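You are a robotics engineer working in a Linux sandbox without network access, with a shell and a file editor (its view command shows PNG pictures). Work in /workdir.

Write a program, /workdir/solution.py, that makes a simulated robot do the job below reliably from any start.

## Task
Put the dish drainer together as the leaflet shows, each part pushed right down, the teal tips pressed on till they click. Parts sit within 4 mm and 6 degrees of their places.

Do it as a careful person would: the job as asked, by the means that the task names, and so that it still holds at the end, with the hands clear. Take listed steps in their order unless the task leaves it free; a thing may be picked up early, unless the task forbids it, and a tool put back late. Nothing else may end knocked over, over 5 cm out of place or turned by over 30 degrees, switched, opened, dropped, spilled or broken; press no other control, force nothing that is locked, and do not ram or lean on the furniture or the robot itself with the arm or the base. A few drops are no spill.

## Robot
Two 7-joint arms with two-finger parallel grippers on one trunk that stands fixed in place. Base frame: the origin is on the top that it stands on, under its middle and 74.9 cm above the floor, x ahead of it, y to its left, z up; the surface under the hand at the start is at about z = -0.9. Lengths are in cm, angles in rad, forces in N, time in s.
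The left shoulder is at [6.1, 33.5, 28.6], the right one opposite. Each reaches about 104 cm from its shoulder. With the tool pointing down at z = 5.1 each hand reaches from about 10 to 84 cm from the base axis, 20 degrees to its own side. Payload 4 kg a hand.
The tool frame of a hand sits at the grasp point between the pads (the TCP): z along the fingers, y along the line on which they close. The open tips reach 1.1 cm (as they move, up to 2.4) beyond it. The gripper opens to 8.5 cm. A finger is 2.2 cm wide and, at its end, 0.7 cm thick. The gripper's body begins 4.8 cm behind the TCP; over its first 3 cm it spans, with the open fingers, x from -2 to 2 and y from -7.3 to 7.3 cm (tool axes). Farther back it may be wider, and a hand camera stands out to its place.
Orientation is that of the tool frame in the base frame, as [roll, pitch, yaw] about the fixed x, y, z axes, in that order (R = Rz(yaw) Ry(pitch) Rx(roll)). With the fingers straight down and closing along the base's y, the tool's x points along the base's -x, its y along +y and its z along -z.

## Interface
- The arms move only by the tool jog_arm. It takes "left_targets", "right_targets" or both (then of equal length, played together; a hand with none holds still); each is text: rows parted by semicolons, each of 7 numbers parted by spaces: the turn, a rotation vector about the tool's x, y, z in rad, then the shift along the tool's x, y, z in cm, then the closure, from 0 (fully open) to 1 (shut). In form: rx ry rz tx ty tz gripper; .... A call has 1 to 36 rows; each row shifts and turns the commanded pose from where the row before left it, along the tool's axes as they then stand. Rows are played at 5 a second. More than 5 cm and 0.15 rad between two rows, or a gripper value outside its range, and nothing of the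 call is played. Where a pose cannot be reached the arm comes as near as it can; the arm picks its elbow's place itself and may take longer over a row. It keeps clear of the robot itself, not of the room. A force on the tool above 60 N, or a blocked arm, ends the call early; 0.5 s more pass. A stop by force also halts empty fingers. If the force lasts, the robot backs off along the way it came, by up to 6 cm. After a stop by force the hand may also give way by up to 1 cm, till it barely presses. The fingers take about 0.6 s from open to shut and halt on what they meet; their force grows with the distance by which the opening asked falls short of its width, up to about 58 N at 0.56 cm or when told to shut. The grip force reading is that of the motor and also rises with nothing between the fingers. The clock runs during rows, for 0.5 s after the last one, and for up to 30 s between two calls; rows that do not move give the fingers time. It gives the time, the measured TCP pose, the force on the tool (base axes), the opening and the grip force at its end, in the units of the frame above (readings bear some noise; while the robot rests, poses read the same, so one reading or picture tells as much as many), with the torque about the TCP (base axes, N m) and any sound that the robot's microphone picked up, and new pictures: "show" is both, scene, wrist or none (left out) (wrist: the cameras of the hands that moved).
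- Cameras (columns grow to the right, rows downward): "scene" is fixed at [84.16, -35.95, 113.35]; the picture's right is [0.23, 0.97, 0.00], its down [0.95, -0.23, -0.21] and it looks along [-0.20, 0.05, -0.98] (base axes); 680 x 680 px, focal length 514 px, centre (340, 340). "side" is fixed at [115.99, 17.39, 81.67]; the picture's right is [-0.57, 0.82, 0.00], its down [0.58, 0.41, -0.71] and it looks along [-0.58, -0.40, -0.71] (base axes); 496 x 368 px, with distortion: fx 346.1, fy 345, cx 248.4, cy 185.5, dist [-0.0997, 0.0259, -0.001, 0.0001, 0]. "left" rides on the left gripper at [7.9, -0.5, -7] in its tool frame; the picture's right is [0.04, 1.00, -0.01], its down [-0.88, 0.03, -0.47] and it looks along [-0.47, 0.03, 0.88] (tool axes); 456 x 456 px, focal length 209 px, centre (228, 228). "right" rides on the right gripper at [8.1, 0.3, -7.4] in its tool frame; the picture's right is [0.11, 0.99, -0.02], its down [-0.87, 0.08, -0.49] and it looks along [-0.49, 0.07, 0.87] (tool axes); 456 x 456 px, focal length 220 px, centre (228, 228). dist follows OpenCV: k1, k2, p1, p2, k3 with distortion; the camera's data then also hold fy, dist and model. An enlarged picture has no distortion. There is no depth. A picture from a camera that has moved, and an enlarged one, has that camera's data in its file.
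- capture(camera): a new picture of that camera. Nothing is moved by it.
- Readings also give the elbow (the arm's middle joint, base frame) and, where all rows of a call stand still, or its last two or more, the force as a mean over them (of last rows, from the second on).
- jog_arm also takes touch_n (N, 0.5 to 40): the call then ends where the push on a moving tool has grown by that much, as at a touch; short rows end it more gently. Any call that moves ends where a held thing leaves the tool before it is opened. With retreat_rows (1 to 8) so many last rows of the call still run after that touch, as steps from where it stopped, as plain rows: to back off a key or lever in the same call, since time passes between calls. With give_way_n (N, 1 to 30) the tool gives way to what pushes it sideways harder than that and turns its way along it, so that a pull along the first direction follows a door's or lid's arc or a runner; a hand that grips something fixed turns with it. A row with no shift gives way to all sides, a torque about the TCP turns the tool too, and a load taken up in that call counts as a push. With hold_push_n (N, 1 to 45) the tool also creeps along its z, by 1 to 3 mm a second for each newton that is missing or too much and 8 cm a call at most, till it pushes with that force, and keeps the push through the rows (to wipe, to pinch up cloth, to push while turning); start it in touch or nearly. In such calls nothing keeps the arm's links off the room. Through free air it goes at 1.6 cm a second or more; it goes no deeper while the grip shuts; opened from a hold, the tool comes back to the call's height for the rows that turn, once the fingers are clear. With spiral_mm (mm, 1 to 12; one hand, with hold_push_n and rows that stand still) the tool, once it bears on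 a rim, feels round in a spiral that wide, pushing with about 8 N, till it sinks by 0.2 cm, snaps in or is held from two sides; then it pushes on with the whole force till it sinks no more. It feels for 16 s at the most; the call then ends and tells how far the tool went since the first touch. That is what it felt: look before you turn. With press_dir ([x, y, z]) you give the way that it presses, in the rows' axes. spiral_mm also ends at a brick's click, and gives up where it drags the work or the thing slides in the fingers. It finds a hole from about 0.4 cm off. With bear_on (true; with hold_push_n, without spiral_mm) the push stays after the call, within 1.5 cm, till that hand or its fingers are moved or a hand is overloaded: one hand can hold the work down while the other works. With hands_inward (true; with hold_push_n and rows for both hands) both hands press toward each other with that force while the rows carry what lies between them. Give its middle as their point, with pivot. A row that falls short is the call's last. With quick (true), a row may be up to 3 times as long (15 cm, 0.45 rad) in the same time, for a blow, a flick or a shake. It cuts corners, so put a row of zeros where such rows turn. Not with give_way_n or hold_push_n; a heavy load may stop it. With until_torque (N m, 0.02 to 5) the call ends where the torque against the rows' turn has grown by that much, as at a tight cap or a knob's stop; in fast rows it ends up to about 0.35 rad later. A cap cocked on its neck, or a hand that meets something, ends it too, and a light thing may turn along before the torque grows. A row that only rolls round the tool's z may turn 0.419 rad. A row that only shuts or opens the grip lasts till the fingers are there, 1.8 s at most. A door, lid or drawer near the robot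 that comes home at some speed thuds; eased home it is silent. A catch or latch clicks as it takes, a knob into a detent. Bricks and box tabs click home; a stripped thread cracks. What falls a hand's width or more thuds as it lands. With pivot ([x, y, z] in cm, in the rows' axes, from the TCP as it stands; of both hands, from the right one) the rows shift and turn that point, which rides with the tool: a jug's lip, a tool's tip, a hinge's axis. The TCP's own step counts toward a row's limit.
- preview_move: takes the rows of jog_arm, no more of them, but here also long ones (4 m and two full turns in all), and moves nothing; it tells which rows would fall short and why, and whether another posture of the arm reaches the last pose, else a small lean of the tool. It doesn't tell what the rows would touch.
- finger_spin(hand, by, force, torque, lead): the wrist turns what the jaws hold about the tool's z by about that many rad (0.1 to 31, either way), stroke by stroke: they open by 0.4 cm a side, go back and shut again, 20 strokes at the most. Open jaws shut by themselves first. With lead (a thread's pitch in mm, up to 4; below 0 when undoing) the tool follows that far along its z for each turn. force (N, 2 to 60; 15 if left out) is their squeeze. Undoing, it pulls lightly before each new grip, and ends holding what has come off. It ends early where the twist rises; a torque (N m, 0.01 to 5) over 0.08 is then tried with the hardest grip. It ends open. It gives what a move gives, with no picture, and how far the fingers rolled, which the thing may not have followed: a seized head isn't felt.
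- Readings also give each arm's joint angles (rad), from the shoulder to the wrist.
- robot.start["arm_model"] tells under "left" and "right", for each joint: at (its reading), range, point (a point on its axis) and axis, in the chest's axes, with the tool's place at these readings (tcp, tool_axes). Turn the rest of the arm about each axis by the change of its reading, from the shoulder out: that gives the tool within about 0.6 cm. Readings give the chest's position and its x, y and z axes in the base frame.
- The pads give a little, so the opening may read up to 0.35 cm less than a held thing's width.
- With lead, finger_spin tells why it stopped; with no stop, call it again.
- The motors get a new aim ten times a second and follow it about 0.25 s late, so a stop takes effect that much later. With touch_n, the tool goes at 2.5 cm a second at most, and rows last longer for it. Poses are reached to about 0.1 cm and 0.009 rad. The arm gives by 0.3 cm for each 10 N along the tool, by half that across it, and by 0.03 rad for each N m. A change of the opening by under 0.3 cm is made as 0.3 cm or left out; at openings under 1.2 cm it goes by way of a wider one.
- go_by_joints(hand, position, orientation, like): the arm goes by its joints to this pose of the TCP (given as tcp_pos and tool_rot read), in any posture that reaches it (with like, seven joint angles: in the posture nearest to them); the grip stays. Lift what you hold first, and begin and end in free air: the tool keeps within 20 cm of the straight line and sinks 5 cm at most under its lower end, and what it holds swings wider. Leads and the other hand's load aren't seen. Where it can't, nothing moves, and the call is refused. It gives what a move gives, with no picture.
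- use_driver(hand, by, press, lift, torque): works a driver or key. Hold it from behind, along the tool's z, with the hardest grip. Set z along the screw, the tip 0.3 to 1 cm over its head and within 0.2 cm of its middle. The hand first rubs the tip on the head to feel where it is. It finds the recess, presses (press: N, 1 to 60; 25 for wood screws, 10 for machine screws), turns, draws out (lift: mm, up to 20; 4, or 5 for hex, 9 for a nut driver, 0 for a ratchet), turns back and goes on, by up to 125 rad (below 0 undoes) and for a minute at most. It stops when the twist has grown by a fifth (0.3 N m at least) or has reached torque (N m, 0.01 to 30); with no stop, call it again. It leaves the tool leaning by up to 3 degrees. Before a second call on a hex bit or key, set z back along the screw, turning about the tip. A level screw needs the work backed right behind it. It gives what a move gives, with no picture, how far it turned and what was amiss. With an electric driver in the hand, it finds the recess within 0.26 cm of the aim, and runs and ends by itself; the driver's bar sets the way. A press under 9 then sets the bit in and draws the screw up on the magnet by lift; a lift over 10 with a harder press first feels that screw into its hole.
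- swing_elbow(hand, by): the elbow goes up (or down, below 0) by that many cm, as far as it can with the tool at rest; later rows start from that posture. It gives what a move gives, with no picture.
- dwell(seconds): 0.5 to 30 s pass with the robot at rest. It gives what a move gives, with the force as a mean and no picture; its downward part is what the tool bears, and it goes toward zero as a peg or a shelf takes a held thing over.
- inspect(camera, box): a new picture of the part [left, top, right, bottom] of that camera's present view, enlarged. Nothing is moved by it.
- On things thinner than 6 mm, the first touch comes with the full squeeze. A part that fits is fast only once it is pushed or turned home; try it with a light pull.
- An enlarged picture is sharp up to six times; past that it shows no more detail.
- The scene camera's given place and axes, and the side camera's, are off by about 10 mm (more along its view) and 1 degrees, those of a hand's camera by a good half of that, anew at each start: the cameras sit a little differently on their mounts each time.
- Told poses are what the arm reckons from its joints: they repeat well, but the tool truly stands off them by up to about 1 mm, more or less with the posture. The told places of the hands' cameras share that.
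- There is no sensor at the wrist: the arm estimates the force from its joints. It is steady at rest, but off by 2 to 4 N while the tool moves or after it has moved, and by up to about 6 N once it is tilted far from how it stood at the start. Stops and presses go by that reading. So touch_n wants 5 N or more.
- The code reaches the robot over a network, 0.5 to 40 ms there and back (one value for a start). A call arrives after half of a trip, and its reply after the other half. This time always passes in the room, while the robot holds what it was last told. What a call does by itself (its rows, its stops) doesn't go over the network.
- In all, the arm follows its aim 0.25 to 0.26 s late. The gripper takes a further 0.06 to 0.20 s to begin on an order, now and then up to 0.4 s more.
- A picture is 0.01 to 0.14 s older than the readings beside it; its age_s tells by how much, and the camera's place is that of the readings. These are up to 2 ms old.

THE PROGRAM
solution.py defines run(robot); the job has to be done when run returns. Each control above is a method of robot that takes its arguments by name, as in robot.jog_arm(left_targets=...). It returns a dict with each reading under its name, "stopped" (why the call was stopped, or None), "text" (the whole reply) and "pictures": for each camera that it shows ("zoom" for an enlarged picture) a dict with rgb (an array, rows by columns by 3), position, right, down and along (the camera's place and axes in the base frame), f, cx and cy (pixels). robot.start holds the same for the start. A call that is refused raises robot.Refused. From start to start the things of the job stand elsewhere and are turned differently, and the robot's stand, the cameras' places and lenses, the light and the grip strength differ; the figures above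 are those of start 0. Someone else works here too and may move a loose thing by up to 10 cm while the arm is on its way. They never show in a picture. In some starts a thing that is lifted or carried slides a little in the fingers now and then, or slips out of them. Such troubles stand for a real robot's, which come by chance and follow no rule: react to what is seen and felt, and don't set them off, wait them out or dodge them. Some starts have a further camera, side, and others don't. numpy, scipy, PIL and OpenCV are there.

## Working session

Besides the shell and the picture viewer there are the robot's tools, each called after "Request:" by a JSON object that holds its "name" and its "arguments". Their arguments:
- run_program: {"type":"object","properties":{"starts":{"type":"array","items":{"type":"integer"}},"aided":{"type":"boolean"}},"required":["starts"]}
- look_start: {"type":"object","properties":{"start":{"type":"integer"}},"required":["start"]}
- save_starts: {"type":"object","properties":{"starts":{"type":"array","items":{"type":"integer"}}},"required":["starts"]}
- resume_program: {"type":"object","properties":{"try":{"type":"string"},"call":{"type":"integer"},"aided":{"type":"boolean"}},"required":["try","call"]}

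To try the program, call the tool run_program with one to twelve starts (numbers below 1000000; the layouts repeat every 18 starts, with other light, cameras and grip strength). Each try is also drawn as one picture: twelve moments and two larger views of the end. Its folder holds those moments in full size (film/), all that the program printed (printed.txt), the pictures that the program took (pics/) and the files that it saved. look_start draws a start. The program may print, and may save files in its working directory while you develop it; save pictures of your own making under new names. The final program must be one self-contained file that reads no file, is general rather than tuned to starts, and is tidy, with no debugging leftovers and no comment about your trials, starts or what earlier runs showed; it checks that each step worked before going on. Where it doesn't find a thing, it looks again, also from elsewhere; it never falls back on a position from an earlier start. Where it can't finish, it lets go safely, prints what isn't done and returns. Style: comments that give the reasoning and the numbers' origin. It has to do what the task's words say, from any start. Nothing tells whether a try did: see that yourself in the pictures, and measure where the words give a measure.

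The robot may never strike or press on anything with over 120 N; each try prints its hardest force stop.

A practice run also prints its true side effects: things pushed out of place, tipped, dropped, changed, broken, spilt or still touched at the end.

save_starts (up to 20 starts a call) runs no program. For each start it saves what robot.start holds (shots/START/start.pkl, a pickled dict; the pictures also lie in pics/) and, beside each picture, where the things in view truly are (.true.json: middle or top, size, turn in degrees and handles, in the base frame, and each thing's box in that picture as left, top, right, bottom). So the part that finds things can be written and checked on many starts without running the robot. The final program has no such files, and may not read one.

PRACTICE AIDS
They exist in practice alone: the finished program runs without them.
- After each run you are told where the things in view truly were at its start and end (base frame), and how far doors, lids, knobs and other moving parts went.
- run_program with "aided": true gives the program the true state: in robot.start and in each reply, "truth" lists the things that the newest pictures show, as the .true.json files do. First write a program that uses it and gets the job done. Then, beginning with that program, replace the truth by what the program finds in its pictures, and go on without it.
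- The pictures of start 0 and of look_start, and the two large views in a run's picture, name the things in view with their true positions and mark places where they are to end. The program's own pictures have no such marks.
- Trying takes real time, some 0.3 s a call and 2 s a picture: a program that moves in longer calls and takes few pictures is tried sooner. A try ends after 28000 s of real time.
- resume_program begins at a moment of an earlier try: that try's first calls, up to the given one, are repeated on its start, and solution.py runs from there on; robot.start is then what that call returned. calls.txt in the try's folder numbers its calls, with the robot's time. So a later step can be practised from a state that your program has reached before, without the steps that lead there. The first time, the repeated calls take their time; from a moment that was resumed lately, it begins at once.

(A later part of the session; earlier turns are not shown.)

```bash
cd /workdir && cat src/e_search.py src/f_robot.py
```

```text
# --------------------------------------------------------------------------
# Finding things from scratch. The views are laid onto level planes, and each
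# thing's outline is tried there at every place and yaw. The edge fit above then
# refines the best guesses and tells the true ones from the false.
# --------------------------------------------------------------------------

CELL, DIRECTIONS = 0.2, 16      # the planes' grid (half a wire's radius), and edge directions told apart
TRAYS = ("hoop tray", "peg tray")
FLAT_KINDS = ("base", *TRAYS)
TEAL_KINDS = ("holder", "low hoop", "tip")


class Planes:
    """Level slices through what some views show round a middle, out to a half size."""

    def __init__(self, views, middle, half):
        self.views, self.cache = views, {}
        self.corner = np.asarray(middle[:2], float) - half
        self.size = tuple(int(v) for v in np.broadcast_to(2 * np.asarray(half) / CELL, 2))

    def slice(self, feature, height):
        """An array [y, x]: the mean log blue, or how far from dark or teal the least such view is.

        A point inside a dark part looks dark from everywhere, so the last two carve out the parts.
        """
        layers = []
        for view in self.views:
            lens = np.array([[view.f, 0, view.middle[0] - 0.5], [0, view.f, view.middle[1] - 0.5], [0, 0, 1]])
            plane = np.array([[CELL, 0, self.corner[0]], [0, CELL, self.corner[1]], [0, 0, height], [0, 0, 1]])
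            red, green, blue = np.moveaxis(view.log_rgb, 2, 0)
            image = red - green if feature == "teal" else red if feature == "dark" else blue
            layers.append(cv2.warpPerspective(image, lens @ inverse(view.frame)[:3] @ plane, self.size,
                                              flags=cv2.INTER_LINEAR | cv2.WARP_INVERSE_MAP, borderValue=np.nan))
        if feature != "blue":
            return np.fmax.reduce(layers)
        count = np.isfinite(layers).sum(0)
        return np.where(count > 0, np.nansum(layers, 0) / np.maximum(count, 1), np.nan).astype(np.float32)

    def edge_maps(self, feature, height):
        """For each direction, how clearly the slice rises that way near each second cell (0 to 1)."""
        key = feature, round(height, 1)
        if key not in self.cache:
            layer = self.slice(*key)
            rise = np.nan_to_num([cv2.Sobel(layer, -1, 1, 0), cv2.Sobel(layer, -1, 0, 1)]) / 4
            size = np.hypot(*rise) + 1e-6
            clear = size ** 2 / (size ** 2 + (0.06 if feature == "blue" else 0.15) ** 2)
            maps = []
            for angle in np.arange(DIRECTIONS, dtype=np.float32) * 2 * np.pi / DIRECTIONS:
                agree = np.maximum((rise[0] * np.cos(angle) + rise[1] * np.sin(angle)) / size - 0.7, 0) / 0.3
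                maps.append(cv2.dilate(clear * agree, np.ones((3, 3)))[::2, ::2])
            # Print and grain rise every way; taking off the mean leaves them no credit.
            self.cache[key] = np.array(maps) - np.mean(maps, 0)
        return self.cache[key]

    def guesses(self, feature, points, ways, yaws, count):
        """The best (score, pose) for an outline given as points and the ways in which the slice rises."""
        pad = int(length(points[:, :2]).max() / (2 * CELL)) + 2
        maps = {z: np.pad(self.edge_maps(feature, z), ((0, 0), (pad, pad), (pad, pad))) for z in set(points[:, 2])}
        rows, columns = np.array(maps[points[0, 2]].shape[1:]) - 2 * pad
        scores = np.zeros((len(yaws), rows, columns), np.float32)
        for score, yaw in zip(scores, yaws):
            cells = np.round(apply(turned(z=yaw), points)[:, :2] / (2 * CELL)).astype(int) + pad
            bins = np.round((np.arctan2(ways[:, 1], ways[:, 0]) + yaw) * DIRECTIONS / (2 * np.pi)).astype(int)
            for (x, y), z, direction in zip(cells, points[:, 2], bins % DIRECTIONS):
                score += maps[z][direction, y:y + rows, x:x + columns]
        best = scores.max(0) / len(points)
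        peaks = np.argwhere(best == ndimage.maximum_filter(best, 5))
        peaks = peaks[np.argsort(-best[tuple(peaks.T)])[:count]]
        return [(best[y, x], pose((*self.corner + np.array([x, y]) * 2 * CELL, 0), (0, 0, yaws[scores[:, y, x].argmax()])))
                for y, x in peaks]

    def flat_guesses(self, kind, scale, table, yaws=np.arange(0, 2 * np.pi, 0.03), count=1):
        """Guesses for the base or a tray, by the rims and holes that show from above."""
        edges = Edges(SHAPES[kind].at(pose((0, 0, table)), scale), [], 500 * UP, 1.3)
        points = np.c_[edges.place[:, :2], edges.place[:, 2].round(1)]
        found = self.guesses("blue", points, edges.out * edges.sign[:, None], yaws, count)
        return [(score, raised(frame, table)) for score, frame in found]

    def part_guesses(self, kind, scale, rest, count):
        """Guesses for a part in a resting pose, by its cross-sections at a few heights."""
        solid_holder = Shape.of([box((-2.8, -4.5, 0), (2.8, 4.5, HEIGHT["holder"]), TEAL)])
        shape = (solid_holder if kind == "holder" else SHAPES[kind]).at(rest, scale)
        balls = shape.skin(0.5)
        foot, top = (balls[:, 2] - balls[:, 3]).min(), (balls[:, 2] + balls[:, 3]).max()
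        levels = [(foot + top) / 2] if top - foot < 3 else np.arange(top - 0.4, foot + 2.5, -2.0)
        _, place, tangent, off_face, _ = shape.outline(500 * UP, 0.5)
        ways = unit(np.cross(tangent, UP))
        ways *= np.sign((ways * off_face).sum(1))[:, None]
        points = np.concatenate([np.c_[place[:, :2], np.full(len(place), z)] for z in levels])
        ways = np.tile(ways, (len(levels), 1))
        on_rim = (shape.distance(points - 0.12 * ways) < 0) & (shape.distance(points + 0.3 * ways) > 0.2)
        upright = tilt_of(rest) < 0.1
        yaws = [0.0] if kind == "tip" or kind == "peg" and upright else np.arange(0, np.pi * (2 - upright), 0.07)
        found = self.guesses("teal" if kind in TEAL_KINDS else "dark", points[on_rim], ways[on_rim], yaws, count)
        return [(score, frame @ rest) for score, frame in found]


# --------------------------------------------------------------------------
# The robot: arms, paths and cameras.
# --------------------------------------------------------------------------

WIDE = 8.5              # the gripper's full opening
WRIST_TO_TCP = 30.95    # from the arm model
ARM_REACH = 71.0        # shoulder to wrist; upper arm and forearm add up to 73.5
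JOINT_STIFFNESS = np.array([860.0] * 4 + [370.0] * 3)   # N m / rad, from how the tool gives under a push
AXIAL_GIVE = 0.03       # cm / N along the tool, as stated for the robot
TOUCH = 9.0             # N; the force reading is off by up to 4 N either way in motion
ROW_SHIFT, ROW_TURN, ROWS_A_CALL = 4.5, 0.14, 36    # a little under jog_arm's limits


class Trouble(Exception):
    """A step did not go as planned."""


def pointing_down(place, yaw, lean=0.0, roll=0.0):
    """A tool pose with the camera toward yaw; lean swings the finger tips to the camera's side."""
    return pose(place, (0, 0, yaw)) @ turned(x=np.pi) @ turned(y=lean) @ turned(x=roll)


class Arm:
    def __init__(self, rig, side, model, chest):
        self.rig, self.side = rig, side
        self.zero, self.limits = np.array(model["at"]), np.array(model["range"])
        self.points = apply(chest, model["point"])
        self.axes = unit(np.array(model["axis"]) @ chest[:3, :3].T)
        self.zero_tool = chest @ pose(model["tcp"], Rotation.from_matrix(np.array(model["tool_axes"]).T).as_matrix())
        self.shoulder = np.append(self.points[0, :2], self.points[1, 2])
        self.asked_opening, self.push = min(self.opening, WIDE), 0.0
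        # Rows add to the commanded pose, which is not told. It is kept here as the running
        # mean of the readings, each of which scatters round it by some 0.4 mm.
        self.aim, self.readings_in_aim = self.tool, 1

    def reading(self, name):
        return self.rig.state[f"{self.side}_{name}"]

    @property
    def tool(self):
        return pose(self.reading("tcp_pos"), Rotation.from_euler("xyz", self.reading("tool_rot")).as_matrix())

    @property
    def joints(self):
        return np.array(self.reading("joint angles"))

    @property
    def opening(self):
        return self.reading("gripper_width")

    # ---- Kinematics

    def chain(self, joints):
        """The tool's pose and each joint's point and axis at these angles."""
        frame, points, axes = np.eye(4), [], []
        for point, axis, change in zip(self.points, self.axes, joints - self.zero):
            points.append(apply(frame, point))
            axes.append(frame[:3, :3] @ axis)
            turn = cv2.Rodrigues(axis * change)[0]
            frame = frame @ pose(point - turn @ point, turn)
        return frame @ self.zero_tool, np.array(points), np.array(axes)

    def slope(self, joints):
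        """The tool's pose, and how it shifts (m) and turns for each radian of each joint."""
        tool, points, axes = self.chain(joints)
        return tool, np.r_[np.cross(axes, tool[:3, 3] - points).T / 100, axes.T]

    def bearing(self, place):
        return np.arctan2(*(np.asarray(place)[1::-1] - self.shoulder[1::-1]))

    def twist(self, tool):
        """The camera's yaw off straight outward; the last joint is about mid-range at 0."""
        return wrap(yaw_of(tool) - self.bearing(tool[:3, 3]))

    def stretch(self, tool):
        return length(apply(tool, [0, 0, -WRIST_TO_TCP]) - self.shoulder)

    def reaches(self, tool):
        return 28 < self.stretch(tool) < ARM_REACH and abs(self.twist(tool)) < 2.6

    def within_reach(self, tool):
        """The pose, shifted level toward or away from the shoulder if the arm needs that."""
        wrist = apply(tool, [0, 0, -WRIST_TO_TCP]) - self.shoulder
        radius = length(wrist[:2])
        wanted = np.clip(radius, 24, np.sqrt((ARM_REACH - 0.1) ** 2 - wrist[2] ** 2))
        return pose(wrist * [1, 1, 0] * (wanted / radius - 1)) @ tool

    def upright_posture(self, tool):
        """Rough joint angles for a pose, with the elbow straight up."""
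        sense = np.sign(self.axes[0, 2])
        return np.array([sense * self.bearing(tool[:3, 3]), 0.5, 0, 1.4, 0, 1.2, sense * self.twist(tool)])

    def postures(self, path, joints=None):
        """The joint angles along a path; like the controller, by the least joint motion."""
        joints, out = self.joints if joints is None else joints, []
        for goal in path:
            for _ in range(3):
                tool, slope = self.slope(joints)
                miss = np.r_[(goal[:3, 3] - tool[:3, 3]) / 100, turn_of(goal @ inverse(tool))]
                joints = joints + slope.T @ np.linalg.solve(slope @ slope.T + 1e-5 * np.eye(6), miss)
            out.append(joints)
        return np.array(out)

    def skeleton(self, joints):
        """Points along the arm, from the shoulder to the finger tips and out to the camera."""
        tool, points, _ = self.chain(joints)
        corners = [points[1], points[3], points[5], tool[:3, 3], apply(tool, [7, 0, -10])]
        return np.concatenate([np.linspace(a, b, 7) for a, b in zip(corners, corners[1:])])

    def path(self, goals, start=None, pace=ROW_SHIFT):
        """Poses one row apart through the goals. Yaw turns the way round that the last joint allows."""
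        poses, here = [], self.aim if start is None else start
        for goal in goals:
            spin = (self.twist(goal) + self.bearing(goal[:3, 3])) - (self.twist(here) + self.bearing(here[:3, 3]))
            if abs(wrap(spin)) < 0.2:
                spin = wrap(spin)
            rest = turn_of(inverse(here) @ turned(z=-spin) @ goal)
            shift = goal[:3, 3] - here[:3, 3]
            count = int(np.ceil(max(length(shift) / pace, (abs(spin) + length(rest)) / ROW_TURN, 1e-6)))
            poses += [pose(here[:3, 3] + share * shift, (turned(z=share * spin) @ here @ turned(*share * rest))[:3, :3])
                      for share in np.arange(1, count + 1) / count]
            here = goal
        return poses

    # ---- Motion

    def play(self, poses, **options):
        """Command the poses, one a row. Returns why that was stopped, or None."""
        steps = [inverse(a) @ b for a, b in zip([self.aim] + poses, poses)]
        rows = [" ".join(f"{v:.5f}" for v in (*turn_of(step), *step[:3, 3], 1 - self.asked_opening / WIDE))
                for step in steps]
        self.aim = poses[-1]
        for first in range(0, len(rows), ROWS_A_CALL):
            targets = {f"{self.side}_targets": "; ".join(rows[first:first + ROWS_A_CALL])}
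            stopped = self.rig.call("jog_arm", **targets, **options)["stopped"]
            if stopped:
                self.aim, self.readings_in_aim = self.tool, 0
                return stopped
        return None

    def move(self, *goals, opening=None, pace=ROW_SHIFT, rest=0):
        """Go through free air by the goals, then rest for some rows."""
        if opening is not None:
            self.asked_opening = float(np.clip(opening, 0, WIDE))
        poses = self.path(goals or [self.aim], pace=pace)
        stopped = self.play(poses + poses[-1:] * rest)
        miss = inverse(self.aim) @ self.tool
        self.readings_in_aim = 1 if length(miss[:3, 3]) > 0.25 else min(self.readings_in_aim + 1, 6)
        self.aim = self.aim @ pose(miss[:3, 3] / self.readings_in_aim, turn_of(miss) / self.readings_in_aim)
        if stopped or length(miss[:3, 3]) > 1.5:
            raise Trouble(f"the {self.side} arm did not get there: {stopped or 'out of reach'}")

    def lower(self, goal, way=UP, pace=0.5):
        """Come down a line to a goal or to a touch. Returns by how much the tool stays short.

        Friction in the joints can pass for a touch, so only a second stop at the same spot counts.
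        """
        short = np.inf
        while self.play(self.path([goal], pace=pace), touch_n=TOUCH):
            before, short = short, (self.tool - goal)[:3, 3] @ way
            self.aim = pose(short * way) @ goal     # a stop leaves the commanded pose on its line
            if short > before - 0.15 or short < 0.1:
                return min(short, before)
        return (self.tool - goal)[:3, 3] @ way

    def bear(self, force):
        """Push straight down with a force for about a second; 0 eases off.

        The joints give like springs, so a plain push would also shove the work sideways by a
        third of the force. The aim is shifted and turned by just what they will give.
        """
        tool, slope = self.slope(self.joints)
        shift, turn = (slope @ (slope[2] / JOINT_STIFFNESS)).reshape(2, 3)
        shift = (100 * shift + AXIAL_GIVE * tool[2, 2] * tool[:3, 2]) * [1, 1, 0]
        # The push closes about half of its gap in each row, and the rows keep step with it.
        changes = (self.push - force) * np.array([0.4, 0.7, 0.9, 1, 1, 1, 1])
        poses = [pose(self.aim[:3, 3] + by * shift, (turned(*by * turn) @ self.aim)[:3, :3]) for by in changes]
        stopped = self.play(poses, hold_push_n=max(force, 1), press_dir=(-self.aim[2, :3]).tolist())
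        self.push = 0 if stopped else force
        self.aim, self.readings_in_aim = raised(self.aim, self.tool[2, 3] - self.aim[2, 3]), 0

    def travel(self, goal, height, **settings):
        """Go up to a height if below it, across, and down to the goal."""
        lifted = [self.within_reach(raised(end, height - end[2, 3])) for end in (self.aim, goal) if end[2, 3] < height]
        self.move(*lifted, goal, rest=1, **settings)

    def grip(self, opening):
        self.asked_opening = float(np.clip(opening, 0, WIDE))
        self.play([self.aim] * 2)

    def unwind(self, tool):
        """Go to a pose by the joints, ending with the elbow up and the wrist untwisted."""
        reply = self.rig.call("go_by_joints", hand=self.side, position=tool[:3, 3].tolist(),
                              orientation=Rotation.from_matrix(tool[:3, :3]).as_euler("xyz").tolist(),
                              like=self.upright_posture(tool).tolist())
        self.aim, self.readings_in_aim = self.tool, 1
        if reply["stopped"]:
            raise Trouble(f"the {self.side} arm stopped: {reply['stopped']}")

    # ---- Looking

    def looking_at(self, target, eye, yaw):
        """The tool pose that puts the camera at eye and has the target clear of the fingers."""
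        bracket = self.rig.scene.brackets[self.side]
        way = apply(turned(z=-yaw), unit(np.asarray(target) - eye))
        # The camera itself looks 0.5 rad toward the fingers; the free part of its picture is
        # centred 0.2 rad short of that. Sideways its wide angle covers half of the slant.
        lean = np.clip(np.arctan2(way[0], -way[2]) + 0.3, -0.55, 0.75)
        tool = pointing_down((0, 0, 0), yaw, lean, 0.5 * np.arcsin(way[1]))
        return pose(eye - apply(tool, bracket[:3, 3])) @ tool


class Rig:
    """The robot with its latest readings."""

    def __init__(self, robot, scene):
        self.robot, self.scene, self.state = robot, scene, dict(robot.start)
        chest = pose(self.state["chest position"])
        self.arms = {side: Arm(self, side, robot.start["arm_model"][side], chest) for side in ("left", "right")}
        self.lenses = {side: View(robot.start["pictures"][side], side, scene.mounts, None, None) for side in self.arms}
        self.clicks = 0     # how many the microphone has picked up
        for side, arm in self.arms.items():
            scene.brackets[side] = inverse(arm.tool) @ self.lenses[side].told

    def other(self, arm):
        return self.arms["left" if arm.side == "right" else "right"]

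    def frame_of(self, thing):
        return self.arms[thing.hand].tool @ thing.frame if thing.hand else thing.frame

    def call(self, name, **arguments):
        try:
            reply = getattr(self.robot, name)(**arguments)
        except self.robot.Refused as refusal:
            raise Trouble(f"{name} was refused: {refusal}") from refusal
        self.state.update(reply)
        self.clicks += any(sound in str(reply.get("heard")) for sound in ("snap", "click"))
        return reply

    def shape(self):
        """Both arms as they stand, a millimetre stouter, to tell what they hide."""
        shapes = []
        for side, arm in self.arms.items():
            _, points, _ = arm.chain(arm.joints)
            shapes += [self.scene.hand(side, arm.opening).at(arm.tool),
                       Shape.of([rod(points[a], points[b], 6, ROUGH) for a, b in ((1, 3), (3, 5))])]
        whole = Shape.joined(shapes)
        whole.half = whole.half + 0.1
        return whole

    def lens(self, camera):
        """The camera's whole field as it now stands."""
        self.lenses[camera].told = self.arms[camera].tool @ self.scene.brackets[camera]
        return self.lenses[camera]

    def sees(self, camera, point):
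        """Whether a point is well within a camera's field, with no part of the robot close before it."""
        lens = self.lens(camera)
        ring = point + 6 * np.array([[0, 0, 0], [1, 0, 0], [-1, 0, 0], [0, 1, 0], [0, -1, 0], [0, 0, 2]])
        own_hand = self.scene.hand(camera, self.arms[camera].opening).at(self.arms[camera].tool)
        return bool(lens.holds(lens.project(ring), 10).all() and (own_hand.cast(lens.eye, unit(ring - lens.eye))[0] < 0).all())

    def look(self, camera, points=None, margin=1.0, finest=None):
        """Enlarged views that hold the points (or the whole field).

        With finest, the part is split into tiles till a pixel spans no more than that many cm.
        """
        lens = self.lens(camera)
        size = np.array(lens.rgb.shape[1::-1], float)
        low, high, depth = np.zeros(2), size, 50.0
        if points is not None:
            depths = apply(inverse(lens.frame), points)[:, 2]
            if depths.min() < 1:
                return []
            pixels, depth = lens.project(points), np.median(depths)
            low = np.maximum(pixels.min(0) - margin * lens.f / depth, 0)
            high = np.minimum(pixels.max(0) + margin * lens.f / depth, size)
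            if (high - low).min() < 4:
                return []
        side = min((high - low).max(), size.min())
        if finest:
            side /= np.ceil(side * depth / lens.f / size.min() / finest)
        counts = np.ceil((high - low) / side - 0.01).astype(int)
        side = np.clip(side * 1.04, size.max() / 6, size.min())     # sharp up to six times
        views, tools, robot = [], {name: arm.tool for name, arm in self.arms.items()}, self.shape()
        for tile in np.ndindex(*counts):
            corner = np.clip(low + (high - low) * (np.array(tile) + 0.5) / counts - side / 2, 0, size - side)
            reply = self.call("inspect", camera=camera, box=[int(v) for v in (*corner, *corner + side)])
            views.append(View(reply["pictures"]["zoom"], camera, self.scene.mounts, tools, robot))
        for view in views:
            view.station = camera, self.state["t"]
        return views
```

```bash
cd /workdir && cat src/g_survey.py src/h_plan.py
```

```text
# --------------------------------------------------------------------------
# Surveying the table with the hand cameras.
# --------------------------------------------------------------------------

KIT = {"holder": 1, "tall hoop": 3, "low hoop": 3, "divider": 1, "peg": 4, "tip": 4}    # most telling first
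OVER_LEAFLET = 32.0     # a TCP height that clears the standing leaflet (26 cm) and all else
OVER_KIT = 13.0         # the height above the table that clears all parts, loose or fitted

MOUNT_ERROR = np.repeat([0.8, 0.012], 3)    # the hand cameras' stated error
FOUND, SURE = 0.5, 0.72     # the shares of its edges that a thing has to show: at least, and to leave no doubt

# Camera stations round a target: cm outward, cm to the left, twist of the hand, height.
# Calibration needs both twists to tell the mount from the base's place, and several heights for the scale.
CALIBRATION_STATIONS = [(-8, 0, 0.0, 50), (2, 0, -1.3, 36), (16, 0, 0.0, 40), (2, 0, 1.3, 36), (6, 0, 0.0, 25)]
SEARCH_STATIONS = [(0, 24, 0.8, 41), (20, 0, 0.0, 41), (0, -24, -0.8, 41), (-14, 0, 0.0, 43), (0, 0, 0.0, 41)]


def rest_poses(kind, scale, upright_only=False):
    """The ways in which a part can stand or lie on a level surface at z = 0."""
    turns = [turned()]
    if not upright_only:
        turns += [turned(x=np.pi / 2)] + [turned(x=np.pi)] * (kind in ("holder", "tip"))
        turns += [turned(y=np.pi / 2)] * (kind == "holder")
    poses = []
    for turn in turns:
        centred = turn @ pose((0, 0, -HEIGHT[kind] * scale / 2))
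        balls = SHAPES[kind].at(centred, scale).skin(0.5)
        poses.append(raised(centred, -(balls[:, 2] - balls[:, 3]).min()))
    return poses


def settling(thing):
    """The leeway of a thing on a surface of known height."""
    return leeway(0.5, 0.003, 1e-4, 0.05) if thing.kind in TRAYS else leeway(0.5, 0.003, 0.04, 0.2)


def showing(thing):
    """Wood on a table of any colour shows fewer of its edges than the parts do."""
    return 0.6 if thing.kind in TRAYS else 1.0


class Survey:
    def __init__(self, rig):
        self.rig, self.scene = rig, rig.scene

    # ---- Getting about

    @staticmethod
    def home(arm):
        """Out to the arm's own side, clear of the work and of the other arm."""
        side = np.sign(arm.shoulder[1])
        return pointing_down(arm.shoulder + [28, side * 26, 11], side * 0.75)

    def park(self, arm):
        if length(arm.aim[:3, 3] - self.home(arm)[:3, 3]) > 2:
            arm.travel(self.home(arm), OVER_LEAFLET + 6)     # with room for a held part
        if abs(wrap(arm.joints[[2, 4]])).max() > 0.4:
            arm.unwind(self.home(arm))

    def views_from(self, arm, stations, points, finest):
        """Look at some points from stations round them."""
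        self.park(self.rig.other(arm))
        target, views = (points.min(0) + points.max(0)) / 2, []
        for outward, left, twist, height in stations:
            eye = np.append(target[:2], height) + apply(turned(z=arm.bearing(target)), [outward, left, 0])
            for _ in range(3):
                tool = arm.within_reach(arm.looking_at(target, eye, arm.bearing(eye) + twist))
                eye = apply(tool, self.scene.brackets[arm.side][:3, 3])
            over_target = max(length(end[:2, 3] - target[:2]) for end in (arm.aim, tool)) < 12
            arm.travel(tool, 0 if over_target else OVER_LEAFLET, opening=WIDE)
            views += self.rig.look(arm.side, points, 2.0, finest)
        return views

    # ---- The base, the cameras and the trays

    def begin(self):
        """Find the base, calibrate both cameras on it, then find the trays and what stands on them."""
        rig, scene = self.rig, self.scene
        for arm in rig.arms.values():
            arm.move(arm.within_reach(raised(arm.aim, 42 - arm.aim[2, 3])), opening=WIDE)
        lookouts = {side: [] for side in rig.arms}
        for ahead, aside in ((45, 22), (52, 35), (35, 16)):
            for side, arm in rig.arms.items():
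                arm.unwind(pointing_down((ahead, aside * np.sign(arm.shoulder[1]), 44), 0, 0.3))
            latest = {side: rig.look(side, finest=0.13) for side in rig.arms}
            for side in rig.arms:
                lookouts[side] += latest[side]
            if self.find_base(latest):
                break
        else:
            raise Trouble("the drainer's base was not found")
        self.calibrate()
        for kind in TRAYS:
            self.find_tray(kind, lookouts.values())
        for tray in scene.all("peg tray") + scene.all("hoop tray"):
            kinds = [kind for kind in KIT if ("hoop" in kind) == ("hoop" in tray.kind)]
            self.search(tray.frame[:3, 3], 14, kinds, upright_only=True)

    def find_base(self, lookouts):
        """Seek the base in each camera's views by itself, as the cameras do not yet agree."""
        guesses = []
        for views in lookouts.values():
            planes = Planes(views, (52, 0), np.array([36, 56]))
            guesses += [(*planes.flat_guesses("base", scale, -0.5)[0], scale, views)
                        for scale in np.arange(0.88, 1.12, 0.03)]
        for score, frame, self.scene.scale, views in sorted(guesses, key=lambda guess: -guess[0])[:3]:
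            base = Thing("base", frame)
            share, _ = self.scene.fit({base: leeway(1, 0.3, 0.02, 0.05)}, views, FROM_GUESS, scale=True)[base]
            D("base guess", round(score, 2), round(share, 2), self.scene.scale, frame[:3, 3], yaw_of(frame))
            if share > FOUND:
                base.frame = pose(base.frame[:3, 3], (0, 0, yaw_of(base.frame)))
                self.scene.things.append(base)
                return True
        return False

    def calibrate(self):
        """Find how each camera truly sits, and the kit's scale, from views of the level base."""
        rig, scene, base = self.rig, self.scene, self.scene.base
        for arm in rig.arms.values():
            views = self.views_from(arm, CALIBRATION_STATIONS, scene.balls([base], 5)[:, :3], 0.06)
            stations = [list(group) for _, group in itertools.groupby(views, lambda view: view.station)]
            views = [view for station in stations if self.lock_on(station) for view in station]
            free, mount = {base: leeway(2, 2, 1e-4, 0.05)}, (arm.side, MOUNT_ERROR)
            scene.fit(free, views, FROM_NEAR[2:], 0.03, mount, scale=True)
            D("CAL0", scene.scale * 30, base.frame[:3, 3], scene.mounts[arm.side][:3, 3], turn_of(scene.mounts[arm.side]))
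            # The finger tips in the picture tie the camera to the place that matters most.
            pads = Thing("pads", np.eye(4))
            pads.hand = arm.side
            views += rig.look(arm.side, SHAPES["pads"].at(arm.tool).skin(2)[:, :3])
            result = scene.fit(free | {pads: None}, views, FROM_NEAR, 0.03, mount, scale=True)
            D("CAL1", scene.scale * 30, base.frame[:3, 3], scene.mounts[arm.side][:3, 3], turn_of(scene.mounts[arm.side]), np.array(list(result.values()))[:, 0], len(views))
            if result[base][0] < 0.7:
                raise Trouble(f"the {arm.side} camera could not be calibrated")
            self.park(arm)

    def lock_on(self, views):
        """Turn and shift a camera station until the base that it sees falls on the known one."""
        scene, base = self.scene, self.scene.base
        yaws = yaw_of(base.frame) + np.arange(-0.06, 0.07, 0.02)
        planes = Planes(views, base.frame[:3, 3], 24)
        _, seen = max((planes.flat_guesses("base", scene.scale, scene.table + step, yaws)[0] for step in (-1.5, 0, 1.5)),
                      key=lambda guess: guess[0])
        seen = Thing("base", seen)
        scene.things.remove(base)
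        share, _ = scene.fit({seen: leeway(1, 1, 0.02, 0.05)}, views, FROM_GUESS)[seen]
        scene.things.append(base)
        for view in views:
            view.shift = inverse(view.frame) @ base.frame @ inverse(seen.frame) @ view.frame
        D("lock", round(share, 2), views[0].shift[:3, 3])
        return share > 0.7

    def follow_base(self, views):
        """Fit the base to these views, seeking it round its last place if it has been moved."""
        scene, base, last = self.scene, self.scene.base, self.scene.base.frame
        free = {base: leeway(0.5, 0.02, 1e-4, 0.03)}
        share, _ = scene.fit(free, views, FROM_GUESS, sway=0.1)[base]
        if share > SURE:
            return True
        D("  BASE LOST", share)
        fits = [(share, base.frame)]
        yaws = yaw_of(last) + np.arange(-0.9, 0.9, 0.03)
        for _, guess in Planes(views[:1], last[:3, 3], 32).flat_guesses("base", scene.scale, scene.table, yaws, 3):
            scene.put(base, guess)
            for view in views:
                view.shift = np.eye(4)
            fits.append((scene.fit(free, views, FROM_GUESS, sway=0.1)[base][0], base.frame))
        share, frame = max(fits, key=lambda fit: fit[0])
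        D("  base refound", share, (frame - last)[:3, 3], yaw_of(frame) - yaw_of(last))
        scene.put(base, frame if share > FOUND else last)
        return share > FOUND

    def find_tray(self, kind, lookouts):
        """A tray only tells where to look first and what is in the fingers' way."""
        guesses = [(*guess, views) for views in lookouts for guess in
                   Planes(views, views[0].eye, 52).flat_guesses(kind, self.scene.scale, self.scene.table, count=2)]
        for score, frame, views in sorted(guesses, key=lambda guess: -guess[0]):
            if self.confirm(Thing(kind, frame), views, leeway(1, 0.01, 1e-4, 0.05)):
                return

    # ---- The parts

    def confirm(self, thing, views, freedom):
        """Add a guessed thing to the scene if it has room there and its edges fit the views."""
        if self.scene.overlap(thing) > 0.5:
            return False
        share, count = self.scene.locate(thing, freedom, views)
        D("  confirm", thing.kind, round(share, 2), count, thing.frame[:3, 3], "tilt %.2f yaw %.2f overlap %.2f" % (tilt_of(thing.frame), yaw_of(thing.frame), self.scene.overlap(thing)))
        if share < FOUND * showing(thing) or count < 20 or self.scene.overlap(thing) > 0.25:
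            return False
        self.scene.things.append(thing)
        return True

    def missing(self, kind):
        return KIT[kind] - len(self.scene.all(kind))

    def search(self, middle, half, kinds, upright_only=False):
        """Look at a square of the table from five sides, for the missing parts of these kinds."""
        arm = min(self.rig.arms.values(), key=lambda arm: length(middle - arm.shoulder))
        corners = np.array(list(itertools.product((-half, half), (-half, half), (0, 8))))
        corners = np.append(middle[:2], self.scene.table) + apply(turned(z=arm.bearing(middle)), corners)
        views = self.views_from(arm, SEARCH_STATIONS, corners, 0.07)
        self.find_parts(views, middle, half, kinds, upright_only)

    def review(self, things, views):
        """Fit loose things to new views. Returns those that ought to show there and do not."""
        gone = []
        for thing in things:
            before = thing.frame
            share, count = self.scene.locate(thing, settling(thing), views)
            if share < SURE * showing(thing) or count < 40:
                thing.frame = before
            if share < FOUND * showing(thing) and count >= 40:
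                D("  gone?", thing.kind, round(share, 2), count, before[:3, 3])
                gone.append(thing)
        return gone

    def find_parts(self, views, middle, half, kinds, upright_only):
        scene, planes = self.scene, Planes(views, middle, half + 4)
        near = [thing for thing in scene.things if thing.kind != "base" and not thing.place and not thing.hand
                and length(thing.frame[:2, 3] - middle[:2]) < 1.4 * half]
        for thing in self.review(near, views):
            scene.things.remove(thing)
        for kind in TRAYS:
            if not scene.all(kind):
                self.find_tray(kind, [views])
        floor = scene.table + TRAY_FLOOR * scene.scale
        for kind in filter(self.missing, kinds):
            guesses = [guess for rest in rest_poses(kind, scene.scale, upright_only)
                       for guess in planes.part_guesses(kind, scene.scale, raised(rest, floor), 40)]
            for score, frame in sorted(guesses, key=lambda guess: -guess[0]):
                if self.missing(kind) and score > 0.15:
                    D(" guess", kind, round(score, 2))
                    thing = Thing(kind, frame)
                    self.confirm(thing, views, settling(thing) if upright_only else leeway(0.5, 0.5, 0.1, 0.2))


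# --------------------------------------------------------------------------
# Planning: where the parts go, how to hold them, and from where to watch.
# --------------------------------------------------------------------------

class Place:
    """Where a part belongs: on the base, or on the part in another place. It goes in by depth."""

    def __init__(self, kind, spot, yaw, depth, on=None):
        self.kind, self.spot, self.yaw, self.depth, self.on = kind, np.array(spot), yaw, depth, on
        self.part = None

    def host(self, scene):
        return self.on.part if self.on else scene.base

    def frame(self, scene, like=None):
        """The part's pose when home; of the poses that look the same, the one nearest to like."""
        frame = self.host(scene).frame @ pose(self.spot * scene.scale, (0, 0, self.yaw))
        if like is None:
            return frame
        off = yaw_of(inverse(frame) @ like)
        return frame @ turned(z=off if self.kind in ROUND_KINDS else np.pi * round(off / np.pi))

    def holds(self, scene, frame):
        """Whether a part at this pose is in this place or on its mouth."""
        off = inverse(self.frame(scene, frame)) @ frame
        return length(off[:2, 3]) < 0.5 and -0.5 < off[2, 3] < self.depth * scene.scale + 0.3 and length(turn_of(off)) < 0.2


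def leaflet():
    """The places in the order of the leaflet's steps 2 to 7 (step 1 is the base itself).

    The hoops are fitted from the holder's end outward, which leaves one side of each free.
    """
    hoops = [Place("low hoop" if i >= 3 else "tall hoop", (HOOP_XS[i], HOOP_Y, FLOOR), np.pi / 2, 1.6)
             for i in (5, 4, 3, 2, 1, 0)]
    holder = Place("holder", (SEAT_X, SEAT_Y, FLOOR), 0, 1.16)
    divider = Place("divider", (0, 0, HOLDER_FLOOR), 0, 7.53, holder)
    pegs = [Place("peg", (x, PEG_Y, FLOOR), 0, 1.8) for x in PEG_XS]
    tips = [Place("tip", (0, 0, PEG_SHOULDER), 0, 0.85, peg) for peg in pegs]
    return [*hoops, holder, divider, *pegs, *tips]


ROUND_KINDS = ("peg", "tip")
LET_GO = 0.4    # by how much the fingers open to let go; the hoops leave room for little more

# tool is in the part's frame; contact is the pinched point in the tool frame.
Grasp = collections.namedtuple("Grasp", "cost tool contact width")
Plan = collections.namedtuple("Plan", "cost part arm grasp opening pick put")


def pinches(kind):
    """Where a part can be pinched: point, yaw of the hand, width, cost, and the finger depths to try."""
    if "hoop" in kind:
        return [((x, 0, HEIGHT[kind] - WIRE), 0, 2 * WIRE, 0.4 * abs(x), (1.0, 0.5)) for x in (0, -0.8, 0.8, -1.6, 1.6)]
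    return {"holder": [((0, y, 7.3), np.pi / 2, 5.6, 0.3 * abs(y), (1.2, 0.4)) for y in (0, -1.5, 1.5, -3, 3)]
            + [((0, y, 7.3), 0, 0.28, 3.0, (1.0,)) for y in (-4.36, 4.36)],
            "divider": [((0, 0, 9.7), 0, 0.4, 0, (0.9, 0.4))],
            "peg": [((0, 0, 7.4), 0, 1.2, 0, (1.3, 0.6))],
            "tip": [((0, 0, 0.9), 0, 1.7, 0, (0.55, 0.3, 0.1))]}[kind]


def grasps(kind, scale):
    """Ways to hold a part, the best first: upright, central and deep."""
    found = []
    rolls = np.arange(-2, 3) * 0.15 if "hoop" in kind else [0]    # a round bar can be taken aslant
    for point, yaw, width, cost, depths in pinches(kind):
        for (rank, depth), lean, roll in itertools.product(enumerate(depths), np.arange(-5, 6) * 0.15, rolls):
            contact = np.array([0, 0, finger_reach(width * scale) - depth])
            tool = pointing_down(np.array(point) * scale, yaw, roll=roll) @ turned(y=lean) @ pose(-contact)
            found.append(Grasp(cost + 0.6 * rank + 2 * abs(lean) + 3 * lean ** 2 + 4 * abs(roll), tool, contact, width * scale))
    return sorted(found, key=lambda grasp: grasp.cost)


class Room:
    """What is in a hand's way round a part that is, or is to be, at some pose."""

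    def __init__(self, scene, part, frame):
        self.scene, self.frame = scene, frame
        others = [thing for thing in scene.things if thing is not part and not thing.hand]
        flats = [thing for thing in others if thing.kind in FLAT_KINDS]
        self.ground = Shape.joined([scene.shape(thing) for thing in flats])
        self.low = self.nearby(scene.balls(flats, 0.8), 5)
        parts = self.nearby(scene.balls([thing for thing in others if thing not in flats], 0.8), 9)
        bars = self.nearby(scene.balls([thing for thing in others if "hoop" in thing.kind], 0.8), 9)
        self.parts = np.r_[parts, bars - [0, 0, 3, 0]]  # the hand comes from above, so it cannot get under a bar
        count = 24 if part.kind in ROUND_KINDS else 2
        self.twins = [frame @ turned(z=2 * np.pi * i / count) for i in range(count)]

    def nearby(self, balls, radius):
        """The balls within a cone that holds the hand at any lean."""
        return balls[length(balls[:, :2] - self.frame[:2, 3]) < radius + 1.5 * (balls[:, 2] - self.scene.table)]

    def crowding(self, hand, tool, wanted):
        """A cost for how near the hand comes to other parts (wanted cm is ample) and to the ground."""
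        def gap(balls):
            return (hand.distance(apply(inverse(tool), balls[:, :3])) - balls[:, 3]).min(initial=9)

        to_parts = gap(self.parts)
        if to_parts < 0.1:
            return np.inf
        corners = apply(tool, hand.corners())
        to_ground = min(gap(self.low), self.ground.distance(corners).min(), corners[:, 2].min() - self.scene.table)
        if to_ground < 0.08:
            return np.inf
        return 6 * max(0, 1 - to_parts / wanted) ** 2 + 3 * max(0, 1 - to_ground / 0.3) ** 2


class Planner:
    def __init__(self, rig):
        self.rig, self.scene = rig, rig.scene

    def lifted(self, tool, foot):
        """The tool pose raised till a held part, whose foot is at that height, clears all others."""
        return raised(tool, self.scene.table + OVER_KIT * self.scene.scale - foot)

    def strain(self, arm, tool, foot):
        """A cost for how hard a pose, and the lift from it, are on the arm."""
        top = self.lifted(tool, foot)
        if not (arm.reaches(tool) and arm.reaches(top)) or tool[2, 2] > -0.5:
            return np.inf
        return 0.1 * arm.twist(tool) ** 2 + 0.05 * max(0, arm.stretch(top) - 66)

    def best_pose(self, arm, room, grasp, openings, wanted, budget):
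        """The cheapest (cost, tool pose, opening) for a grasp in a room, among (opening, its cost)."""
        best = (budget, None, None)
        tools = [(self.strain(arm, twin @ grasp.tool, twin[2, 3]), twin @ grasp.tool) for twin in room.twins]
        for opening, cost in openings:
            hand = self.scene.hand(arm.side, opening)
            for strain, tool in sorted(tools, key=lambda entry: entry[0]):
                if cost + strain < best[0]:
                    best = min(best, (cost + strain + room.crowding(hand, tool, wanted), tool, opening),
                               key=lambda entry: entry[0])
        return best

    def plan(self, parts, goal, budget=15.0):
        """The cheapest way to take one of the parts to a goal pose, or None."""
        best = None
        for part in parts:
            here, there = Room(self.scene, part, part.frame), Room(self.scene, part, goal)
            for grasp, arm in itertools.product(grasps(part.kind, self.scene.scale), self.rig.arms.values()):
                # Reaching across to the other arm's side crowds the arm that is to watch.
                cost = grasp.cost + 0.5 * (length(part.frame[:3, 3] - arm.shoulder)
                                           > length(part.frame[:3, 3] - self.rig.other(arm).shoulder))
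                if cost >= budget:
                    continue
                openings = [(min(grasp.width + 2 * gap, WIDE), risk) for gap, risk in ((0.8, 0), (0.5, 0.5), (0.3, 2))]
                first, pick, opening = self.best_pose(arm, here, grasp, openings, 1.0, budget - cost)
                if pick is None:
                    continue
                second, put, _ = self.best_pose(arm, there, grasp, [(grasp.width + LET_GO, 0)], 0.2, budget - cost - first)
                if put is not None:
                    budget = cost + first + second
                    best = Plan(budget, part, arm, grasp, opening, inverse(part.frame) @ pick, inverse(goal) @ put)
        return best

    def lookout(self, arm, part, frame, tools):
        """A pose from which this arm's camera best watches the other arm work.

        The other hand passes through the tool poses and at the last has the part at frame.
        Its own camera sees the part from one side only; the second view should add the rest.
        """
        scene, worker = self.scene, self.rig.other(arm)
        shape, target = scene.shape(part, frame), frame[:3, 3]
        cover = [scene.shape(t) for t in scene.things if t is not part] + [scene.hand(worker.side, 1.2).at(tools[-1])]
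        swept = np.concatenate([worker.skeleton(joints) for joints in worker.postures(worker.path(tools))[::-3]])

        def information(eye):
            slope = Edges(shape, cover, eye, 0.3).slope(frame) / [1, 1, 1, 5, 5, 5]
            return slope.T @ slope

        known = information(apply(tools[-1], scene.brackets[worker.side][:3, 3])) + 0.2 * np.eye(6)
        options = [(0, arm.aim)] * self.rig.sees(arm.side, target)
        for azimuth, distance in itertools.product(np.sign(arm.shoulder[1]) * np.arange(0.5, 2.7, 0.21), (28, 38, 50)):
            eye = np.append(target[:2] + distance * np.array([np.cos(azimuth), np.sin(azimuth)]), 38)
            tool = arm.looking_at(target, eye, arm.bearing(eye) + np.clip(wrap(azimuth - arm.bearing(eye)), -1, 1))
            tool[2, 3] = OVER_LEAFLET
            if arm.reaches(tool) and length(tool[:2, 3] - arm.shoulder[:2]) > 25 and tool[0, 3] > 15:
                options.append((0.3 + 0.005 * distance, tool))
        options = [(cost + np.log(np.linalg.inv(known + information(apply(tool, scene.brackets[arm.side][:3, 3])))
                                  .diagonal()[:5].sum()), tool) for cost, tool in options]
        for _, tool in sorted(options, key=lambda option: option[0]):
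            joints = arm.postures(arm.path([tool]))[-1]
            if tool[2, 3] > OVER_LEAFLET - 3 and length(arm.skeleton(joints)[:, None] - swept).min() > 17:
                return tool
        return Survey.home(arm)
```

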